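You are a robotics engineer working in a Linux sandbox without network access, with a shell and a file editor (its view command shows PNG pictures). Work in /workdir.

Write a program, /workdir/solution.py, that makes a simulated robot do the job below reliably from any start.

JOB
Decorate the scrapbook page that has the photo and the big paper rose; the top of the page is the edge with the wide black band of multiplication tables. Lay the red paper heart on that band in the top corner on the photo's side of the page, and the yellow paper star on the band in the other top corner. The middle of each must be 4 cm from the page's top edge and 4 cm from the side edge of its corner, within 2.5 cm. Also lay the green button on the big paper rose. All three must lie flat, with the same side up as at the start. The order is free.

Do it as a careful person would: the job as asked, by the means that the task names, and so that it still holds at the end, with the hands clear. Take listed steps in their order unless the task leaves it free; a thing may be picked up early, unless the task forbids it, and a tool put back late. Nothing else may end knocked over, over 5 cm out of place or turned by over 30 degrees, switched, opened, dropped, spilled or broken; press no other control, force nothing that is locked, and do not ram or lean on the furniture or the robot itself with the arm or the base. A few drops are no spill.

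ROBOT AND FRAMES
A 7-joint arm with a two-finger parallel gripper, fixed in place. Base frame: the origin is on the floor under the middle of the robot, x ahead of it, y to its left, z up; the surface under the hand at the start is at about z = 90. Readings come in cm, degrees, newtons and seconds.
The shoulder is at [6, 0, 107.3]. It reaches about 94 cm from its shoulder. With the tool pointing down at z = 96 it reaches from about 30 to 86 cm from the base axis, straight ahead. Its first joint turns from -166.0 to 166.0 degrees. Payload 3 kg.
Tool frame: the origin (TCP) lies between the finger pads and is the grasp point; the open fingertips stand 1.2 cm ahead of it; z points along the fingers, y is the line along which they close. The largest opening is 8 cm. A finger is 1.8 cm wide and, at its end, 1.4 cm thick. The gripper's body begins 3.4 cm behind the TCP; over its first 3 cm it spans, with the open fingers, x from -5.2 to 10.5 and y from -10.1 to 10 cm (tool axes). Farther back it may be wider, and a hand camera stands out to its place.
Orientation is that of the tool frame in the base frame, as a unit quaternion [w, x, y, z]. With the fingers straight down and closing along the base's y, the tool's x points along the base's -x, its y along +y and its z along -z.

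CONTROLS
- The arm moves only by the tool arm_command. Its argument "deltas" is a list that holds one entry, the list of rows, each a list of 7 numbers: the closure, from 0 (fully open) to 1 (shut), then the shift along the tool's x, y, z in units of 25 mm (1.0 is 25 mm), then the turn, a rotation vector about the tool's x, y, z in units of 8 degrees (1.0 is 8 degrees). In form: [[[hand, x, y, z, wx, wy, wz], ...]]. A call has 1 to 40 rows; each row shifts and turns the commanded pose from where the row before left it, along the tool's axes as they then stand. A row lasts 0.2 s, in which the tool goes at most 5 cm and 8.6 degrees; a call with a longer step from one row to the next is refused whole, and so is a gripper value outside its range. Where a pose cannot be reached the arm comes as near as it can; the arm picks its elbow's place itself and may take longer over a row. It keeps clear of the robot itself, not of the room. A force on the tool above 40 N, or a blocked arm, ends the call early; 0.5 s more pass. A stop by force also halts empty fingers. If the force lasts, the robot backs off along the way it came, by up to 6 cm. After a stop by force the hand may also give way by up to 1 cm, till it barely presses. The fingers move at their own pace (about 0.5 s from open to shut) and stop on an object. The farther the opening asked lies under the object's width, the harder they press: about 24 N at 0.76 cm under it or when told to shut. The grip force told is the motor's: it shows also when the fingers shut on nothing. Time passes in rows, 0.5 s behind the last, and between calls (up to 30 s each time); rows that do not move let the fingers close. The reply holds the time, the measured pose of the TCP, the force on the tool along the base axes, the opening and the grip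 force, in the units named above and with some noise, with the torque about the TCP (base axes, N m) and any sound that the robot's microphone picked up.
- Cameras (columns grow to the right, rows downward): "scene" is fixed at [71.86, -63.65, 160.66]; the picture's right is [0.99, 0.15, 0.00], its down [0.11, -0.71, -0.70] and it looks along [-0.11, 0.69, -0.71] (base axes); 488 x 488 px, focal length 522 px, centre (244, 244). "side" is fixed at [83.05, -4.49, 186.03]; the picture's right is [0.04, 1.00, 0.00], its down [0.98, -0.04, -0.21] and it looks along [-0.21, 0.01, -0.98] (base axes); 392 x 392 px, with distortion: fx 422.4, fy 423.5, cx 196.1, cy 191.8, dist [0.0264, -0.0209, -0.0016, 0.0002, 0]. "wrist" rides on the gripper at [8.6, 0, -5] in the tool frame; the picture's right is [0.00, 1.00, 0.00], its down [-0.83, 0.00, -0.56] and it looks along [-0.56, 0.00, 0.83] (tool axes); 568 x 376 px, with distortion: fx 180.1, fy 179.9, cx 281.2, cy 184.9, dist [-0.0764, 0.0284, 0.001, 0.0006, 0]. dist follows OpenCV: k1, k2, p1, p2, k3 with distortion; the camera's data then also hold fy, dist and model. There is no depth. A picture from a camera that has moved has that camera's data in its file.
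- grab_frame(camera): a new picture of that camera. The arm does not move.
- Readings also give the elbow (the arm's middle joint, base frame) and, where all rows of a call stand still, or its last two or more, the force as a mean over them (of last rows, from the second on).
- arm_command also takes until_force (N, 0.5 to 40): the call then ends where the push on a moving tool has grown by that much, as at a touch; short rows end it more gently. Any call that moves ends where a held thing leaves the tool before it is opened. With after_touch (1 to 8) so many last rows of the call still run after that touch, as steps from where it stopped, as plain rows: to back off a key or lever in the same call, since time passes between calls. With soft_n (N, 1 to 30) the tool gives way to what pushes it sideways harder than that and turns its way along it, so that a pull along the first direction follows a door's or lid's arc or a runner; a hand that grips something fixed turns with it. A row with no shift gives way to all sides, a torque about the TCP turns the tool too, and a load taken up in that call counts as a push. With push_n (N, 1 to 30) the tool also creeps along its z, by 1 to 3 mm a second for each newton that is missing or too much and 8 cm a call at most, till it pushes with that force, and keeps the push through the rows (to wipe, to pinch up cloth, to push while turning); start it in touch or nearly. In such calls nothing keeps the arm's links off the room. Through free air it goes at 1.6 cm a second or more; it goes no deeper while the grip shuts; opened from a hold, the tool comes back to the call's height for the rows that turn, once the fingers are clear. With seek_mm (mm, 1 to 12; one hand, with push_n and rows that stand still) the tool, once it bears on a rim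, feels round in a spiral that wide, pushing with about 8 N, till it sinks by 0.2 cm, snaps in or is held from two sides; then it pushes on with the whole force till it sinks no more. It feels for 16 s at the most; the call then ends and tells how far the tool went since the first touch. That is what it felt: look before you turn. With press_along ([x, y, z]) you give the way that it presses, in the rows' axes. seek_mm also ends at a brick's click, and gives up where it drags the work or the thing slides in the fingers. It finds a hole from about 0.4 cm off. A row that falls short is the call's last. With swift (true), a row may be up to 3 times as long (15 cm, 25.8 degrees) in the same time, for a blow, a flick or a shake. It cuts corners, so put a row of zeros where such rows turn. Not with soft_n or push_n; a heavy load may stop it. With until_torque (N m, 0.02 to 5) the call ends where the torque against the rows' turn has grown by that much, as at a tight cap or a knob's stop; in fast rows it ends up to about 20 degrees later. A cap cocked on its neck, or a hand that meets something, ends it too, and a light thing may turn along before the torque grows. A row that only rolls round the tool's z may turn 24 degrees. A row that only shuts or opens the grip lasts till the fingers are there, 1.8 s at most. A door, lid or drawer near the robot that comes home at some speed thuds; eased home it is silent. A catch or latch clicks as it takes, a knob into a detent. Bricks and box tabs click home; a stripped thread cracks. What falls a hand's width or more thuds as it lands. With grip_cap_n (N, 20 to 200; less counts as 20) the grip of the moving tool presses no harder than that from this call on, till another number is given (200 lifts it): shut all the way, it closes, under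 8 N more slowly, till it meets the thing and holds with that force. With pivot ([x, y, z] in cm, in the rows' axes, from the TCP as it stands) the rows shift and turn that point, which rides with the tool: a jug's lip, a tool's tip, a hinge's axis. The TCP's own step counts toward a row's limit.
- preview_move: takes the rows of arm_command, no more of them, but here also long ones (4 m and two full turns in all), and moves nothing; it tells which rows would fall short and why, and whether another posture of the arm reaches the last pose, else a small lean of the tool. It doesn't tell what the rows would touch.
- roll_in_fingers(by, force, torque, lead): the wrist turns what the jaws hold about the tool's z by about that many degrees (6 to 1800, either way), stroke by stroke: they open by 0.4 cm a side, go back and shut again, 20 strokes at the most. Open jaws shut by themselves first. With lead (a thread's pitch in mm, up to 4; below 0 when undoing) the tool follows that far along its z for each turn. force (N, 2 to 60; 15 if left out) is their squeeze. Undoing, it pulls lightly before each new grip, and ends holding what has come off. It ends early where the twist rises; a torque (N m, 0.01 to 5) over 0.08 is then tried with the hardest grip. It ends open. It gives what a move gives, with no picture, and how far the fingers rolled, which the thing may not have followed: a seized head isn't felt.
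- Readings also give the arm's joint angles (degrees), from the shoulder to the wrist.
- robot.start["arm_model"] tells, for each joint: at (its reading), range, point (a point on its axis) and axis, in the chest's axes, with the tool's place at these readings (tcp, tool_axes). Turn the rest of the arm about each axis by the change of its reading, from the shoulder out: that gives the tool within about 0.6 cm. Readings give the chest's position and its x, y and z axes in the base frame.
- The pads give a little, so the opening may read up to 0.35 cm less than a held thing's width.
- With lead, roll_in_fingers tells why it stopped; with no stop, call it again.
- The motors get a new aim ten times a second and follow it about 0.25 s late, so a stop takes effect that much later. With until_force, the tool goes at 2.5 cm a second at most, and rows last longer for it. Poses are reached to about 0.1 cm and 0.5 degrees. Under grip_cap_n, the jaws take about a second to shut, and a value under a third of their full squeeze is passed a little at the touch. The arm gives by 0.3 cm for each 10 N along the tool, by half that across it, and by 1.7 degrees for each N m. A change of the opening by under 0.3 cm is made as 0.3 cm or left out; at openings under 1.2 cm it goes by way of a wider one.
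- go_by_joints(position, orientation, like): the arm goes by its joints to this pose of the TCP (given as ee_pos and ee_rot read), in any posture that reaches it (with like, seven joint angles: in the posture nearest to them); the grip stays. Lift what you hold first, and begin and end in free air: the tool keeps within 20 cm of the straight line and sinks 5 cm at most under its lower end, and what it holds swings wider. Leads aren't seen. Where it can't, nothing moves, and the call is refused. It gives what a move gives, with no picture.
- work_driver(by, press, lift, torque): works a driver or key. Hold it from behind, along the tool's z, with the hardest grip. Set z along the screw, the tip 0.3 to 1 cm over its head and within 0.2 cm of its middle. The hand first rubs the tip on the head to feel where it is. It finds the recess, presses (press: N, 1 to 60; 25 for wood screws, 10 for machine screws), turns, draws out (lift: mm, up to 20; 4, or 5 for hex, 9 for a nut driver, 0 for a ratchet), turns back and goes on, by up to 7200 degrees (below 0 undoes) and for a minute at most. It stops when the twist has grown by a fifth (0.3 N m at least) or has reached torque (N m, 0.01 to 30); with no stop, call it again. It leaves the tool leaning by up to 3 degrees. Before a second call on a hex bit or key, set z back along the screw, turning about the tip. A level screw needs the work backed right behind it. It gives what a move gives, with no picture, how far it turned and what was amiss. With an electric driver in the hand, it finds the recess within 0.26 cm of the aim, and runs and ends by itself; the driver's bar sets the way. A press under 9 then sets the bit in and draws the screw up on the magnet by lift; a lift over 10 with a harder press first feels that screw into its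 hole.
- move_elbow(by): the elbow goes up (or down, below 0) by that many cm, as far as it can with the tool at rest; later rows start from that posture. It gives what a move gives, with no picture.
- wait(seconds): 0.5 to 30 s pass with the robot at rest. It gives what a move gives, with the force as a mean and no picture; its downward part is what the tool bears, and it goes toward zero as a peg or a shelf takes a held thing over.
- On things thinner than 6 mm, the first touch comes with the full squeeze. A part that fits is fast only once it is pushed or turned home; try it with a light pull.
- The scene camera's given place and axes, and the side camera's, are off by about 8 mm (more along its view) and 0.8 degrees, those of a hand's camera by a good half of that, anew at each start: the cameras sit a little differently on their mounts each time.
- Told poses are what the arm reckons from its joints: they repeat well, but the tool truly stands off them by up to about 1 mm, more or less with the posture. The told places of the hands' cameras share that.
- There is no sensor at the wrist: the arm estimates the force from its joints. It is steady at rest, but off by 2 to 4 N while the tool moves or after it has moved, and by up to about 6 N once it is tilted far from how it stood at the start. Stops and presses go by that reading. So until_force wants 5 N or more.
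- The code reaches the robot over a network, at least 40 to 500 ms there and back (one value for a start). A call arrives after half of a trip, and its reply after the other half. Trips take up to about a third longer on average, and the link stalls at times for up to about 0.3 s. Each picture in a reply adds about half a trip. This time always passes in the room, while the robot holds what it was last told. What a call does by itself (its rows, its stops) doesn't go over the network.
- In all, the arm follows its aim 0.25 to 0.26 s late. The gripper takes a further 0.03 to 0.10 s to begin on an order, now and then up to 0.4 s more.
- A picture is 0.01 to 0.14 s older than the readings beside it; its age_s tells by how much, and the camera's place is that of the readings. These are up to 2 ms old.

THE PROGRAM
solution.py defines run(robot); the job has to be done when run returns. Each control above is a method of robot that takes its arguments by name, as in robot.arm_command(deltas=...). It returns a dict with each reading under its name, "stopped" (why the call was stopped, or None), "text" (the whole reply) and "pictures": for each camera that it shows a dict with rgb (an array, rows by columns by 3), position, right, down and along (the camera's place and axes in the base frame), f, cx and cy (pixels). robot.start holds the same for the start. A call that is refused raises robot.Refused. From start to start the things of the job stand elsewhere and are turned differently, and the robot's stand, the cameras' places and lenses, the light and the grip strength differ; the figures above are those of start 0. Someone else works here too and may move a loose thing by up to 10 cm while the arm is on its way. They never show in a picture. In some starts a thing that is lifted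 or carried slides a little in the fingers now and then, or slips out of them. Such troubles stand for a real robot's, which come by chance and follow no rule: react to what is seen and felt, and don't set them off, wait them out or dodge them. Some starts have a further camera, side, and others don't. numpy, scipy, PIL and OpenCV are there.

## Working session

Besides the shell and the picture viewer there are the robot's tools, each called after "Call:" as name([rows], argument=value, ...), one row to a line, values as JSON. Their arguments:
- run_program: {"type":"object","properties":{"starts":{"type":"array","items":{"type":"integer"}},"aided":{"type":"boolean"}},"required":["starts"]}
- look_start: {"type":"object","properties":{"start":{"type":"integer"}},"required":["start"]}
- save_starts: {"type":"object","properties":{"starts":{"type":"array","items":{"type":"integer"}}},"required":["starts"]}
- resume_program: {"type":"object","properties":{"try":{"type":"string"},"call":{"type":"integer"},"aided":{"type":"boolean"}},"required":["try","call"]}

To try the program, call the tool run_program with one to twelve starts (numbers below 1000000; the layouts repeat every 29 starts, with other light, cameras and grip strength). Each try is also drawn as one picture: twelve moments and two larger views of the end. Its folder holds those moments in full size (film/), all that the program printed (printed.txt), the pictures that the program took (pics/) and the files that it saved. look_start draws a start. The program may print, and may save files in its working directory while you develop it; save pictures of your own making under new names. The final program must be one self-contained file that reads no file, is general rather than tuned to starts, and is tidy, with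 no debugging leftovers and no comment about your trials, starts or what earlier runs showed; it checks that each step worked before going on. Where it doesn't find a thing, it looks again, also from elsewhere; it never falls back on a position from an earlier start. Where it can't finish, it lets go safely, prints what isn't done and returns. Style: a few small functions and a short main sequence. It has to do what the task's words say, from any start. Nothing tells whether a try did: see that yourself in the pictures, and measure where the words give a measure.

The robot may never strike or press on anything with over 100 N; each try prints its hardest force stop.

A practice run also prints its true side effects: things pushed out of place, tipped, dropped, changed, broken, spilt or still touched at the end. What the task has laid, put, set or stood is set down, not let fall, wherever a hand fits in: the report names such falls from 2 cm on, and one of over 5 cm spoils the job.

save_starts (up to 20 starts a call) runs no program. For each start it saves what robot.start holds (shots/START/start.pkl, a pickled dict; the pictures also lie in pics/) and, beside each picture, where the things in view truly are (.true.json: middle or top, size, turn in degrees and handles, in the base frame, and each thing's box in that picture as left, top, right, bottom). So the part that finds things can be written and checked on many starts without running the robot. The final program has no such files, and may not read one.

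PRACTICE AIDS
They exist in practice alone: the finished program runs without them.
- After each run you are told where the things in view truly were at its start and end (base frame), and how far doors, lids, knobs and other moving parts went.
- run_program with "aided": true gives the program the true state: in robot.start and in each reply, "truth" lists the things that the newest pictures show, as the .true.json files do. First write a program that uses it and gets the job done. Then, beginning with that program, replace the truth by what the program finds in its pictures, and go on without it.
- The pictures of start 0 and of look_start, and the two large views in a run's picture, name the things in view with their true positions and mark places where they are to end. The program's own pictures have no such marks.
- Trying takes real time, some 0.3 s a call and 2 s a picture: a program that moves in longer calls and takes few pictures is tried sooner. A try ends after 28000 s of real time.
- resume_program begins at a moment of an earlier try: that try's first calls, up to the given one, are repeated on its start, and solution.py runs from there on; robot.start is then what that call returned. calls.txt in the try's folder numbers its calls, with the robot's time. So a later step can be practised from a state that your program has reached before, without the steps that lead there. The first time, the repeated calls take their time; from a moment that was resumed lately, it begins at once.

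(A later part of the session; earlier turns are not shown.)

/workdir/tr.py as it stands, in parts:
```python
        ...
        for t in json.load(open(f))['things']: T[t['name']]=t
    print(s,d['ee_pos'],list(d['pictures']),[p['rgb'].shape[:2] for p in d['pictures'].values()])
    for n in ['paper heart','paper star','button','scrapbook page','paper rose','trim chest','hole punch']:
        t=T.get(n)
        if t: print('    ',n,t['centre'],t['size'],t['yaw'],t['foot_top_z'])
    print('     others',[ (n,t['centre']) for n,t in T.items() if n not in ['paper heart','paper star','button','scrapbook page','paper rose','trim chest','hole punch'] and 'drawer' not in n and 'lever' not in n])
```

View /workdir/m0.png

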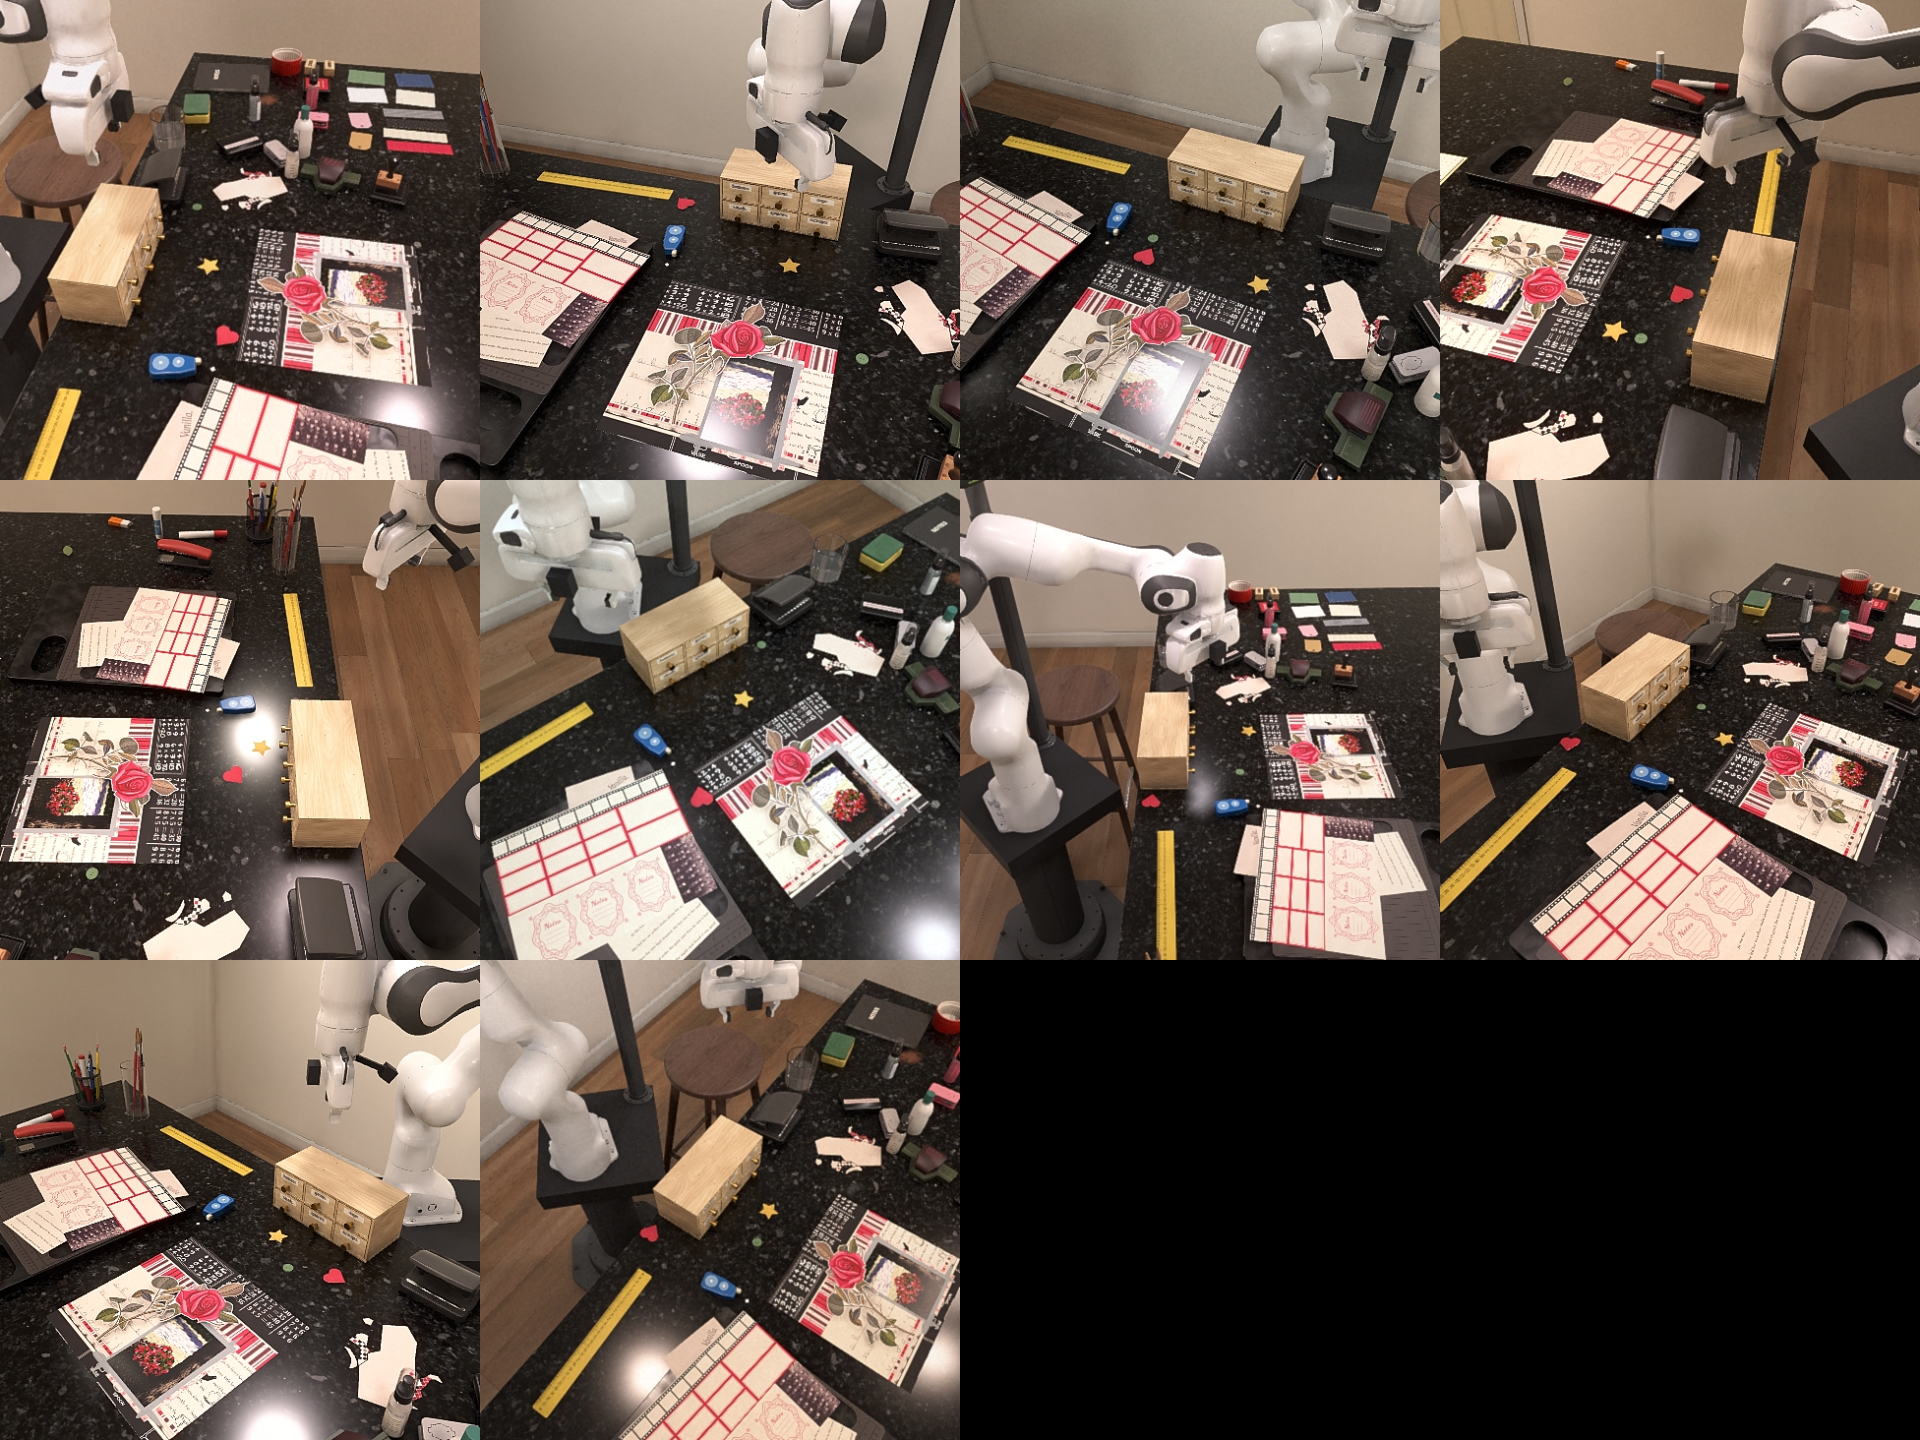

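View /workdir/m1.png

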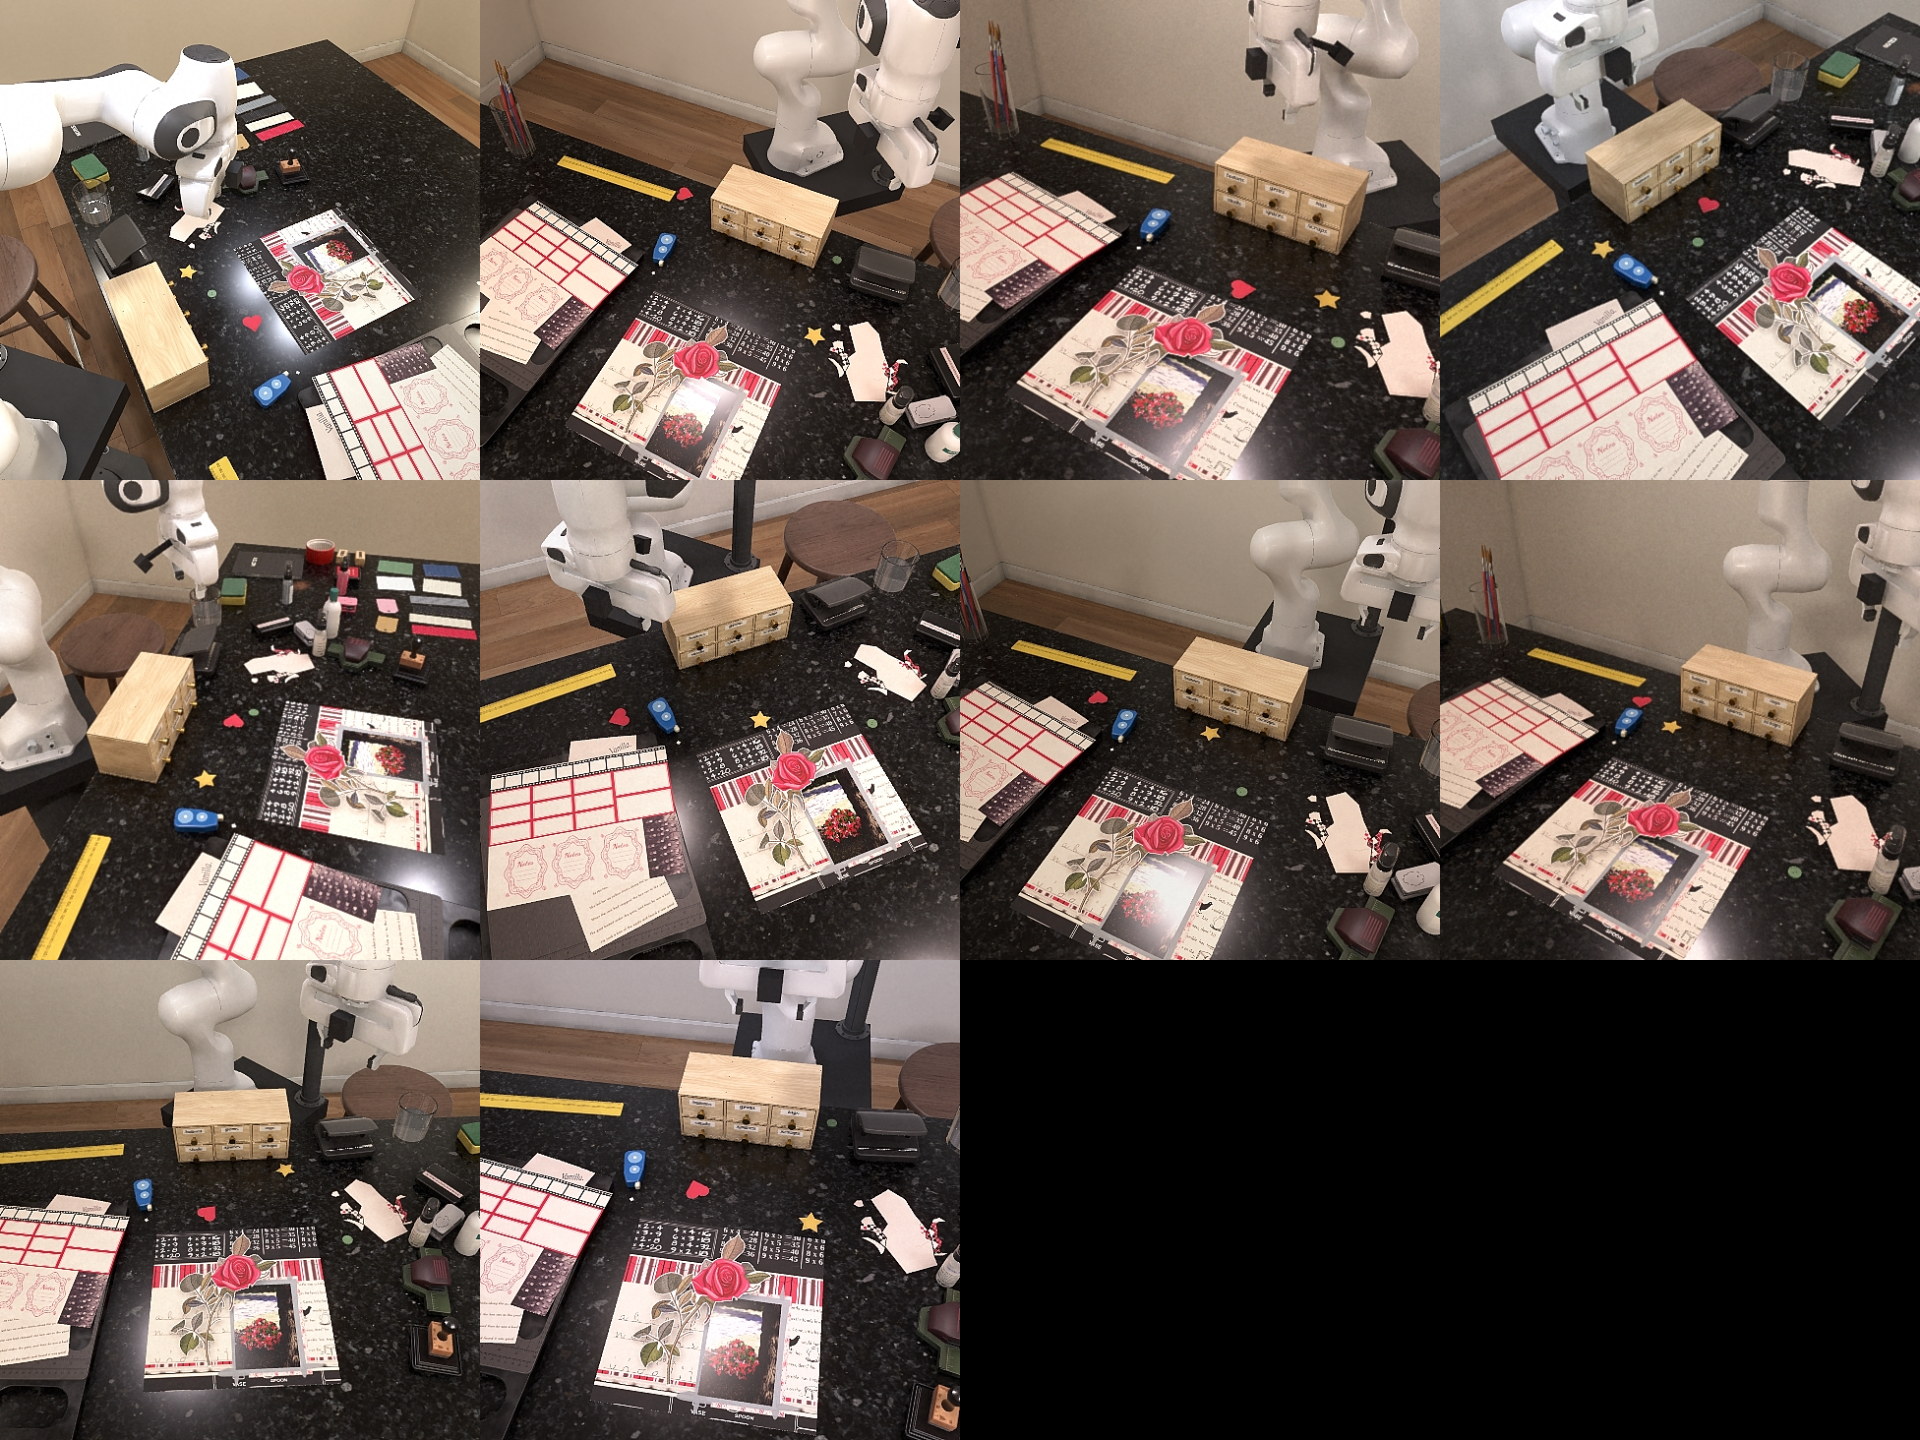

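```bash
cd /workdir; python3 - <<'E'
import cv2,numpy as np
ims=[cv2.imread(f'shots/{s}/pics/000_wrist.png') for s in range(12)]
cv2.imwrite(f'm2.png',np.vstack([np.hstack(ims[i*3:i*3+3]) for i in range(4)]))
ims=[cv2.imread(f'shots/{s}/pics/000_side.png') for s in range(20)]
cv2.imwrite(f'm3.png',np.vstack([np.hstack(ims[i*5:i*5+5]) for i in range(4)]))
import json
for s in range(20):
    for c in ['scene','side','wrist']:
        j=json.load(open(f'shots/{s}/pics/000_{c}.json'))
        print(s,c,j['position'],j['along'],j['f'],j['cx'],j['cy'],j.get('dist'),j.get('model'))
E
```

```text
0 scene [71.86, -63.65, 160.66] [-0.1061, 0.6913, -0.7147] 521.7 244.0 244.0 None None
0 side [83.05, -4.49, 186.03] [-0.2093, 0.0082, -0.9778] 422.4 196.1 191.8 [0.0264, -0.0209, -0.0016, 0.0002, 0] radial
0 wrist [31.62, 0.99, 119.66] [0.5615, -0.0007, -0.8275] 180.1 281.2 184.9 [-0.0764, 0.0284, 0.001, 0.0006, 0] radial
1 scene [79.69, 97.71, 157.97] [-0.371, -0.654, -0.6593] 532.3 244.0 244.0 None None
1 side [59.85, 49.8, 190.37] [-0.1752, -0.1323, -0.9756] 344.1 196.1 191.8 [0.0264, -0.0209, -0.0016, 0.0002, 0] radial
1 wrist [27.11, 37.58, 113.59] [0.5619, 0.0002, -0.8272] 180.1 281.2 184.9 [-0.0764, 0.0284, 0.001, 0.0006, 0] radial
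2 scene [117.31, 21.84, 165.26] [-0.6247, -0.282, -0.7282] 544.0 244.0 244.0 None None
2 side [63.87, -12.73, 187.5] [-0.0776, 0.0797, -0.9938] 386.1 196.1 191.8 [0.0264, -0.0209, -0.0016, 0.0002, 0] radial
2 wrist [25.11, 18.76, 124.09] [0.5626, -0.0005, -0.8268] 180.1 281.2 184.9 [-0.0764, 0.0284, 0.001, 0.0006, 0] radial
3 scene [-16.16, 66.58, 160.06] [0.6533, -0.3725, -0.6591] 579.7 244.0 244.0 None None
3 side [19.03, 24.53, 183.56] [0.2819, 0.2015, -0.9381] 508.9 196.1 191.8 [0.0264, -0.0209, -0.0016, 0.0002, 0] radial
3 wrist [31.57, 19.93, 117.03] [0.5622, 0.0016, -0.827] 180.1 281.2 184.9 [-0.0764, 0.0284, 0.001, 0.0006, 0] radial
4 scene [8.01, 77.83, 172.15] [0.4348, -0.4303, -0.7911] 527.9 244.0 244.0 None None
4 side [63.28, 31.36, 188.67] [-0.1912, 0.0767, -0.9785] 439.6 196.1 191.8 [0.0264, -0.0209, -0.0016, 0.0002, 0] radial
4 wrist [33.17, 5.01, 123.88] [0.5637, 0.0, -0.826] 180.1 281.2 184.9 [-0.0764, 0.0284, 0.001, 0.0006, 0] radial
5 scene [94.86, 45.99, 170.16] [-0.5271, -0.0955, -0.8444] 490.1 244.0 244.0 None None
5 side [40.38, 18.64, 181.92] [0.0553, 0.2984, -0.9528] 521.1 196.1 191.8 [0.0264, -0.0209, -0.0016, 0.0002, 0] radial
5 wrist [33.17, 15.51, 121.27] [0.5614, 0.0007, -0.8276] 180.1 281.2 184.9 [-0.0764, 0.0284, 0.001, 0.0006, 0] radial
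6 scene [105.01, -34.64, 183.16] [-0.5385, 0.5544, -0.6345] 553.8 244.0 244.0 None None
6 side [42.77, 27.32, 194.47] [-0.0388, 0.0691, -0.9969] 352.7 196.1 191.8 [0.0264, -0.0209, -0.0016, 0.0002, 0] radial
6 wrist [23.31, 38.96, 117.57] [0.5624, 0.0011, -0.8268] 180.1 281.2 184.9 [-0.0764, 0.0284, 0.001, 0.0006, 0] radial
7 scene [113.17, 23.34, 155.84] [-0.7423, 0.1798, -0.6455] 485.8 244.0 244.0 None None
7 side [45.35, 51.3, 193.93] [0.0292, -0.1173, -0.9927] 460.7 196.1 191.8 [0.0264, -0.0209, -0.0016, 0.0002, 0] radial
7 wrist [28.4, 6.97, 114.83] [0.5628, 0.0005, -0.8266] 180.1 281.2 184.9 [-0.0764, 0.0284, 0.001, 0.0006, 0] radial
8 scene [43.89, 110.86, 154.9] [0.0314, -0.8014, -0.5973] 515.4 244.0 244.0 None None
8 side [60.67, 55.35, 186.27] [-0.2055, -0.1455, -0.9678] 361.1 196.1 191.8 [0.0264, -0.0209, -0.0016, 0.0002, 0] radial
8 wrist [22.05, 21.75, 117.6] [0.5622, -0.0001, -0.827] 180.1 281.2 184.9 [-0.0764, 0.0284, 0.001, 0.0006, 0] radial
9 scene [90.17, 24.67, 178.94] [-0.5167, 0.0883, -0.8516] 480.0 244.0 244.0 None None
9 side [40.79, 55.81, 197.28] [0.0637, -0.2133, -0.9749] 410.3 196.1 191.8 [0.0264, -0.0209, -0.0016, 0.0002, 0] radial
9 wrist [-3.93, 45.49, 119.67] [0.5632, 0.0015, -0.8263] 180.1 281.2 184.9 [-0.0764, 0.0284, 0.001, 0.0006, 0] radial
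10 scene [51.36, -10.35, 171.05] [-0.1958, 0.6173, -0.762] 461.0 244.0 244.0 None None
10 side [56.21, 69.68, 182.0] [-0.1211, -0.3898, -0.9129] 490.7 196.1 191.8 [0.0264, -0.0209, -0.0016, 0.0002, 0] radial
10 wrist [20.9, 47.68, 116.96] [0.5632, 0.0015, -0.8263] 180.1 281.2 184.9 [-0.0764, 0.0284, 0.001, 0.0006, 0] radial
11 scene [60.95, 96.03, 177.03] [-0.1988, -0.5737, -0.7946] 506.6 244.0 244.0 None None
11 side [49.64, 44.92, 230.81] [-0.0344, -0.1116, -0.9932] 500.5 196.1 191.8 [0.0264, -0.0209, -0.0016, 0.0002, 0] radial
11 wrist [8.01, 48.29, 123.61] [0.5629, 0.0001, -0.8265] 180.1 281.2 184.9 [-0.0764, 0.0284, 0.001, 0.0006, 0] radial
12 scene [68.95, 112.48, 155.4] [-0.1943, -0.753, -0.6288] 608.6 244.0 244.0 None None
12 side [31.82, 46.59, 186.67] [0.1391, -0.0293, -0.9898] 501.1 196.1 191.8 [0.0264, -0.0209, -0.0016, 0.0002, 0] radial
12 wrist [27.53, 33.48, 118.97] [0.5626, -0.0005, -0.8268] 180.1 281.2 184.9 [-0.0764, 0.0284, 0.001, 0.0006, 0] radial
13 scene [99.69, -53.49, 164.29] [-0.4687, 0.428, -0.7727] 537.5 244.0 244.0 None None
13 side [87.69, 10.66, 182.65] [-0.3264, -0.2386, -0.9146] 476.1 196.1 191.8 [0.0264, -0.0209, -0.0016, 0.0002, 0] radial
13 wrist [30.97, -13.84, 119.93] [0.5619, -0.0003, -0.8272] 180.1 281.2 184.9 [-0.0764, 0.0284, 0.001, 0.0006, 0] radial
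14 scene [2.14, -95.69, 157.42] [0.3777, 0.6199, -0.6878] 476.9 244.0 244.0 None None
14 side [39.76, -21.02, 188.7] [-0.1244, -0.2241, -0.9666] 460.7 196.1 191.8 [0.0264, -0.0209, -0.0016, 0.0002, 0] radial
14 wrist [32.23, -10.05, 114.11] [0.5624, 0.0009, -0.8268] 180.1 281.2 184.9 [-0.0764, 0.0284, 0.001, 0.0006, 0] radial
15 scene [87.86, 56.05, 174.35] [-0.4653, -0.2097, -0.8599] 526.9 244.0 244.0 None None
15 side [50.27, 62.3, 223.47] [-0.0841, -0.1661, -0.9825] 529.0 196.1 191.8 [0.0264, -0.0209, -0.0016, 0.0002, 0] radial
15 wrist [32.92, 18.26, 116.93] [0.5632, 0.0018, -0.8264] 180.1 281.2 184.9 [-0.0764, 0.0284, 0.001, 0.0006, 0] radial
16 scene [120.05, 26.23, 165.66] [-0.6365, -0.2958, -0.7123] 534.3 244.0 244.0 None None
16 side [54.38, -17.7, 189.95] [0.0426, 0.0936, -0.9947] 389.3 196.1 191.8 [0.0264, -0.0209, -0.0016, 0.0002, 0] radial
16 wrist [29.98, 24.95, 118.27] [0.5602, -0.0012, -0.8283] 180.1 281.2 184.9 [-0.0764, 0.0284, 0.001, 0.0006, 0] radial
17 scene [61.06, 114.33, 153.96] [-0.2262, -0.7793, -0.5844] 539.8 244.0 244.0 None None
17 side [39.84, 37.51, 192.29] [0.0642, -0.0029, -0.9979] 352.6 196.1 191.8 [0.0264, -0.0209, -0.0016, 0.0002, 0] radial
17 wrist [2.47, 50.59, 122.07] [0.5626, -0.0024, -0.8268] 180.1 281.2 184.9 [-0.0764, 0.0284, 0.001, 0.0006, 0] radial
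18 scene [82.25, 82.49, 165.84] [-0.4753, -0.4453, -0.7588] 493.9 244.0 244.0 None None
18 side [21.47, 43.94, 190.43] [0.1431, -0.1048, -0.9842] 424.4 196.1 191.8 [0.0264, -0.0209, -0.0016, 0.0002, 0] radial
18 wrist [8.58, 46.11, 124.01] [0.5618, 0.0019, -0.8273] 180.1 281.2 184.9 [-0.0764, 0.0284, 0.001, 0.0006, 0] radial
19 scene [111.11, 0.71, 168.2] [-0.5832, -0.092, -0.8071] 570.1 244.0 244.0 None None
19 side [79.3, 2.42, 220.07] [-0.1762, -0.0646, -0.9822] 529.0 196.1 191.8 [0.0264, -0.0209, -0.0016, 0.0002, 0] radial
19 wrist [30.18, -2.64, 122.37] [0.5627, 0.0009, -0.8267] 180.1 281.2 184.9 [-0.0764, 0.0284, 0.001, 0.0006, 0] radial
```

View /workdir/m2.png

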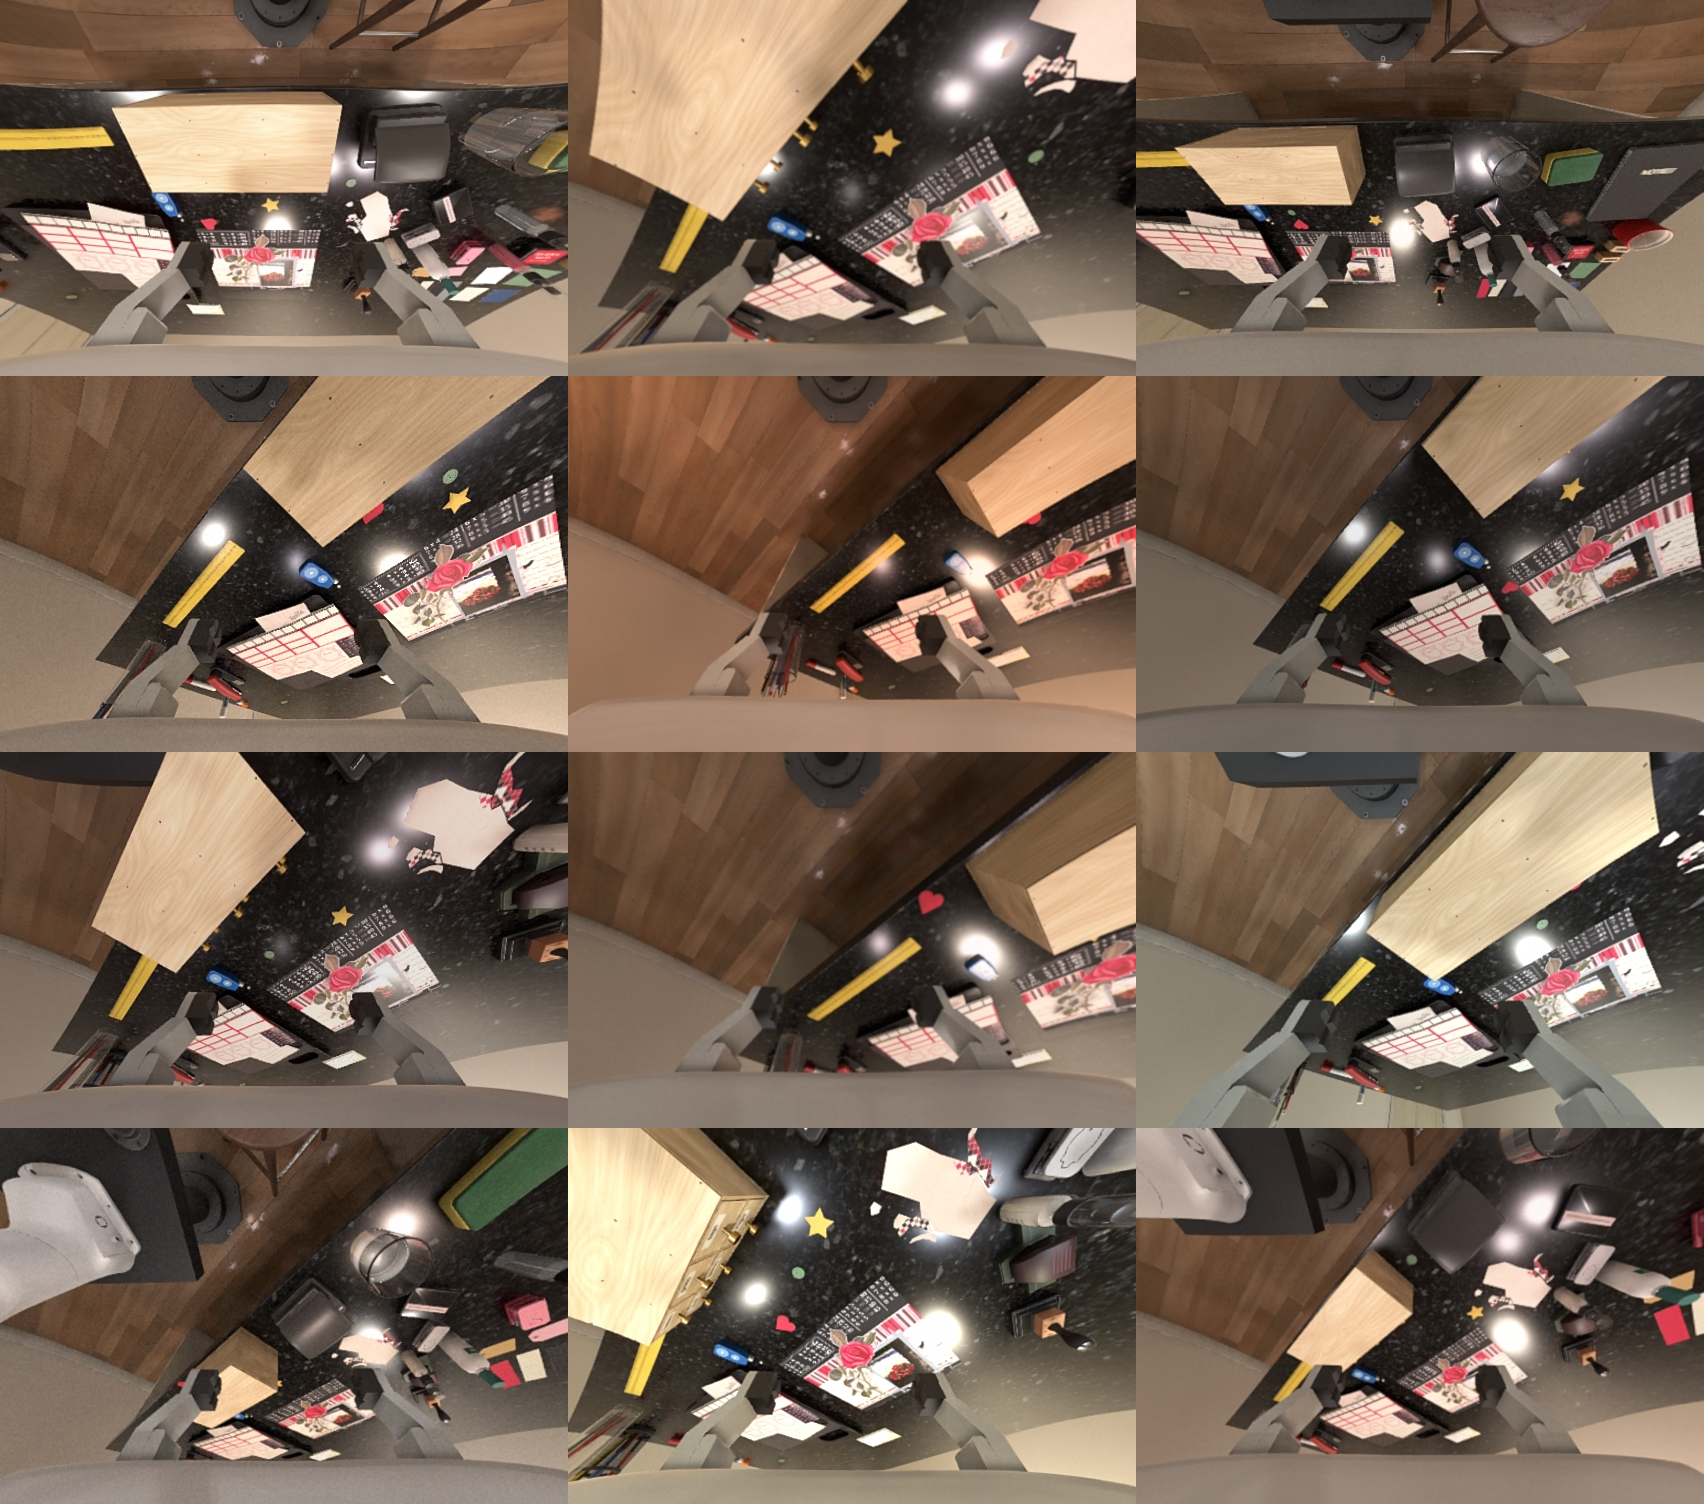

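View /workdir/m3.png

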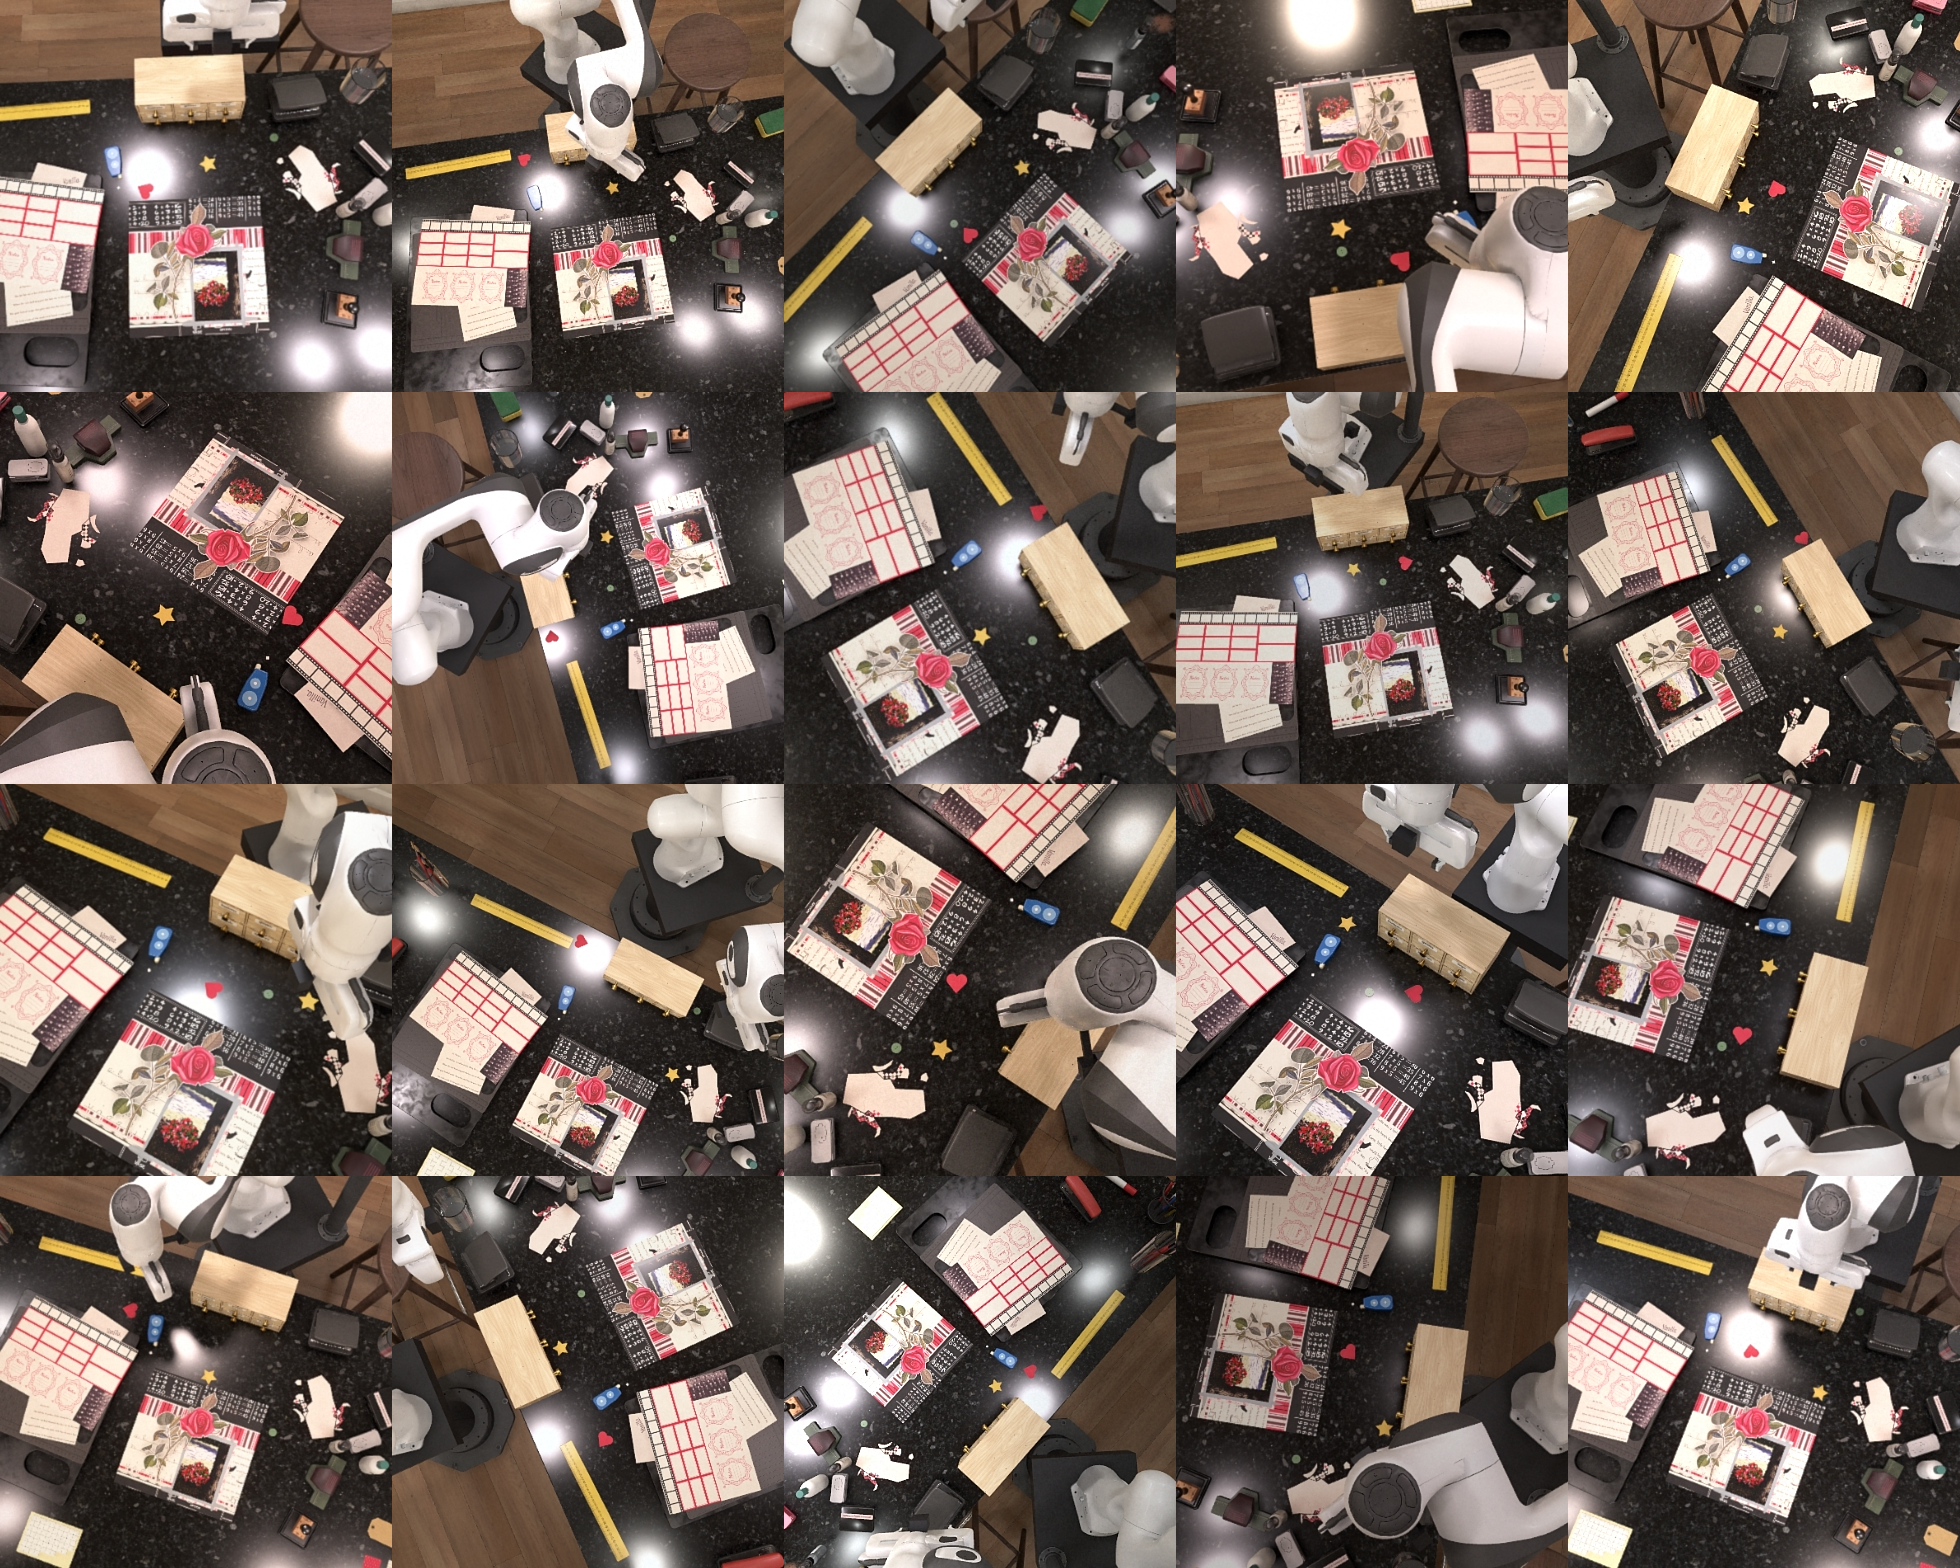

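```bash
cd /workdir; cat > dev.py <<'E'
import json,sys,glob,pickle,os,cv2,numpy as np
def load(s):
    d=pickle.load(open(f'/workdir/shots/{s}/start.pkl','rb'))
    T={}
    for f in glob.glob(f'/workdir/shots/{s}/pics/*.true.json'):
        for t in json.load(open(f))['things']: T[t['name']]=t
    return d,T
def starts(): return sorted(int(x) for x in os.listdir('/workdir/shots'))
def project(p,P):
    P=np.asarray(P,float)-p['position']
    x,y,z=P@p['right'],P@p['down'],P@p['along']
    ok=z>1; z=np.where(ok,z,1)
    x,y=x/z,y/z
    if p.get('dist') is not None:
        k1,k2,p1,p2,k3=p['dist']; r=x*x+y*y
        g=1+k1*r+k2*r*r+k3*r**3
        x,y=x*g+2*p1*x*y+p2*(r+2*x*x),y*g+p1*(r+2*y*y)+2*p2*x*y
    return np.where(ok,p['f']*x+p['cx'],-9),np.where(ok,p.get('fy',p['f'])*y+p['cy'],-9)
def pageframe(T):
    t=T['scrapbook page']; a=np.radians(t['yaw']-90)
    R=np.array([[np.cos(a),-np.sin(a)],[np.sin(a),np.cos(a)]])
    return np.array(t['centre'][:2]),R
E
python3 - <<'E'
from dev import *
res=0.1
X,Y=np.meshgrid(np.arange(-55,25,res),np.arange(-50,50,res),indexing='ij')
st=[];pts=[];allT={}
for s in starts():
    d,T=load(s);c,R=pageframe(T)
    W=np.stack([X,Y],-1)@R.T+c
    P=np.dstack([W,np.full(X.shape,90.)])
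    p=d['pictures']['side'];u,v=project(p,P)
    im=cv2.remap(p['rgb'],u.astype('f4')-.5,v.astype('f4')-.5,cv2.INTER_LINEAR).astype('f4')
    im[(u<1)|(v<1)|(u>391)|(v>391)]=np.nan
    st.append(im)
    o=[]
    for n in ['paper heart','paper star','button']:
        q=(np.array(T[n]['centre'][:2])-c)@R;pts.append((n,s,q));o.append(q.round(1))
    print(s,'base',((-c)@R).round(1),T['scrapbook page']['yaw']-90,*o)
    for n,t in T.items(): allT[n]=(((np.array(t['centre'][:2])-c)@R).round(1),t.get('size'),t.get('yaw',0)-T['scrapbook page']['yaw']+90,t.get('foot_top_z'))
for n,v in allT.items():
    if 'drawer' not in n: print(n,*v)
m=np.nan_to_num(np.nanmedian(st,0)).astype('u1')[...,::-1].copy()
for n,s,q in pts:
    col={'paper heart':(0,0,255),'paper star':(0,255,255),'button':(0,255,0)}[n]
    c=(int((q[1]+50)/res),int((q[0]+55)/res))
    cv2.circle(m,c,9 if n=='button' else 20,col,1);cv2.putText(m,str(s),(c[0]-8,c[1]+4),0,.4,col,1)
cv2.circle(m,(int((-2.5+50)/res),int((-1.2+55)/res)),9,(255,0,0),2)
cv2.imwrite('m.png',m)
E
```

```text
0 base [-80.   5.] 0.0 [-17.6 -11.5] [-23.3   3.8] [-29.   19.6]
1 base [-80.  -0.] 45.0 [-37.  -20.9] [-24.1   4.3] [-7.2 19.1]
2 base [-80.   5.] 0.0 [-18.3  -9.2] [-20.   12.1] [-22.7 -10. ]
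3 base [-80.  -0.] 45.0 [-28.   -5.2] [-20.4   5.6] [-24.7   5.9]
4 base [-85.  -0.] 45.0 [-24.3  -1.8] [-29.2  -8.6] [-1.2 17.2]
5 base [-80.  -0.] 45.0 [-10. -17.] [-22.2   1.8] [-31.6  13.9]
6 base [-80.  -0.] 45.0 [-42.4 -15.6] [-18.9   8.6] [-21.8  -6.7]
7 base [-85.   -4.9] 45.0 [-43.8 -18.9] [-18.2  -1.1] [-27.3   5.8]
8 base [-80.  -0.] 45.0 [-27.   10.9] [-27.6  -4.1] [-22.6   3.5]
9 base [-85.  -0.] 45.0 [-43.8 -16.5] [-25.7   2.7] [-23.7  -5.4]
10 base [-75.  -0.] 45.0 [-20.7  -4.5] [-27.4  13.9] [-25.    6.2]
11 base [-85.   -4.9] 45.0 [-40.7 -21.9] [-19.7  17.5] [-38.3  15.8]
12 base [-85.  -0.] 45.0 [-18.5   2.5] [-23.1  14.6] [-15.7  19. ]
13 base [-80.   5.] 0.0 [-27.3   2. ] [-32.3 -19.2] [-22.1  -5.5]
14 base [-75.   5.] -45.0 [-24.5   6.9] [-25.5  -9.4] [-21.1  10. ]
15 base [-75.  -5.] 45.0 [-27.4 -26.7] [-17.2  -1.6] [-9.1 18.2]
16 base [-85.   0.] 0.0 [-29.7 -27.8] [-29.9  -2.2] [-19.3   8.8]
17 base [-80.  -5.] 45.0 [-32.2 -20.5] [-27.8 -10.7] [-6.9 22.7]
18 base [-75.  -0.] 45.0 [-19.6  -5.3] [-30.3  11. ] [-11.5  21. ]
19 base [-75.   5.] 0.0 [-22.1  -7. ] [-18.2  12.7] [-41.2  15.5]
paper heart [-22.1  -7. ] [3.7, 4.0, 0.3] -153.0 [90.0, 90.3]
scrapbook page [0. 0.] [30.5, 30.2, 0.1] 90.0 [90.0, 90.1]
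paper star [-18.2  12.7] [4.0, 3.8, 0.3] 89.0 [90.0, 90.3]
button [-41.2  15.5] [1.9, 1.9, 0.3] 132.0 [90.0, 90.3]
paper rose [-1.1 -2.1] [18.9, 25.8, 0.5] 90.0 [90.1, 90.6]
trim chest [-39.6   0. ] [24.0, 11.0, 10.4] 90.0 [90.0, 100.4]
hole punch lever [-37.5  25.1] None 0.0 None
hole punch [-38.5  25. ] [11.5, 10.5, 3.8] 95.0 [90.0, 93.8]
tiny paper scrap [-23.3  20.6] [1.6, 1.4, 0.0] 90.0 [90.0, 90.0]
checked paper scrap [-18.   22.9] [4.1, 5.3, 0.3] 90.0 [90.0, 90.3]
tape runner [-24.1 -18.2] [8.0, 3.7, 1.7] 12.0 [90.0, 91.7]
water glass [-40.  40.] [8.0, 7.8, 9.2] 90.0 [90.0, 99.2]
large paper scrap [-18.7  27.8] [10.2, 16.0, 0.3] 90.0 [89.9, 90.5]
script paper [-19.1 -31.4] None -45.0 None
ruler [-38. -40.] [31.2, 3.4, 0.3] 93.0 [90.0, 90.3]
label sheet [ -8.7 -37.3] None -45.0 None
art brush [-37.5 -64.8] [22.5, 0.9, 1.0] -220.0 [91.4, 113.9]
lid of the black ink pad [-23.7  42.8] [9.6, 6.8, 1.2] 218.0 [90.7, 91.9]
sponge [-37.1  56. ] None -45.0 None
curved paper scrap [-15.2  23. ] [3.5, 2.8, 0.3] 90.0 [89.9, 90.4]
clear cap [-10.6  33.8] [2.3, 2.3, 3.2] 38.0 [98.6, 101.8]
pearl mist pump [-10.6  33.8] None -45.0 None
red checked paper scrap [-18.5  33.1] [3.2, 7.2, 0.3] 90.0 [90.0, 90.3]
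black ink pad [-23.7  42.8] [8.8, 6.0, 1.7] 218.0 [90.0, 91.7]<stdin>:20: RuntimeWarning: All-NaN slice encountered
```

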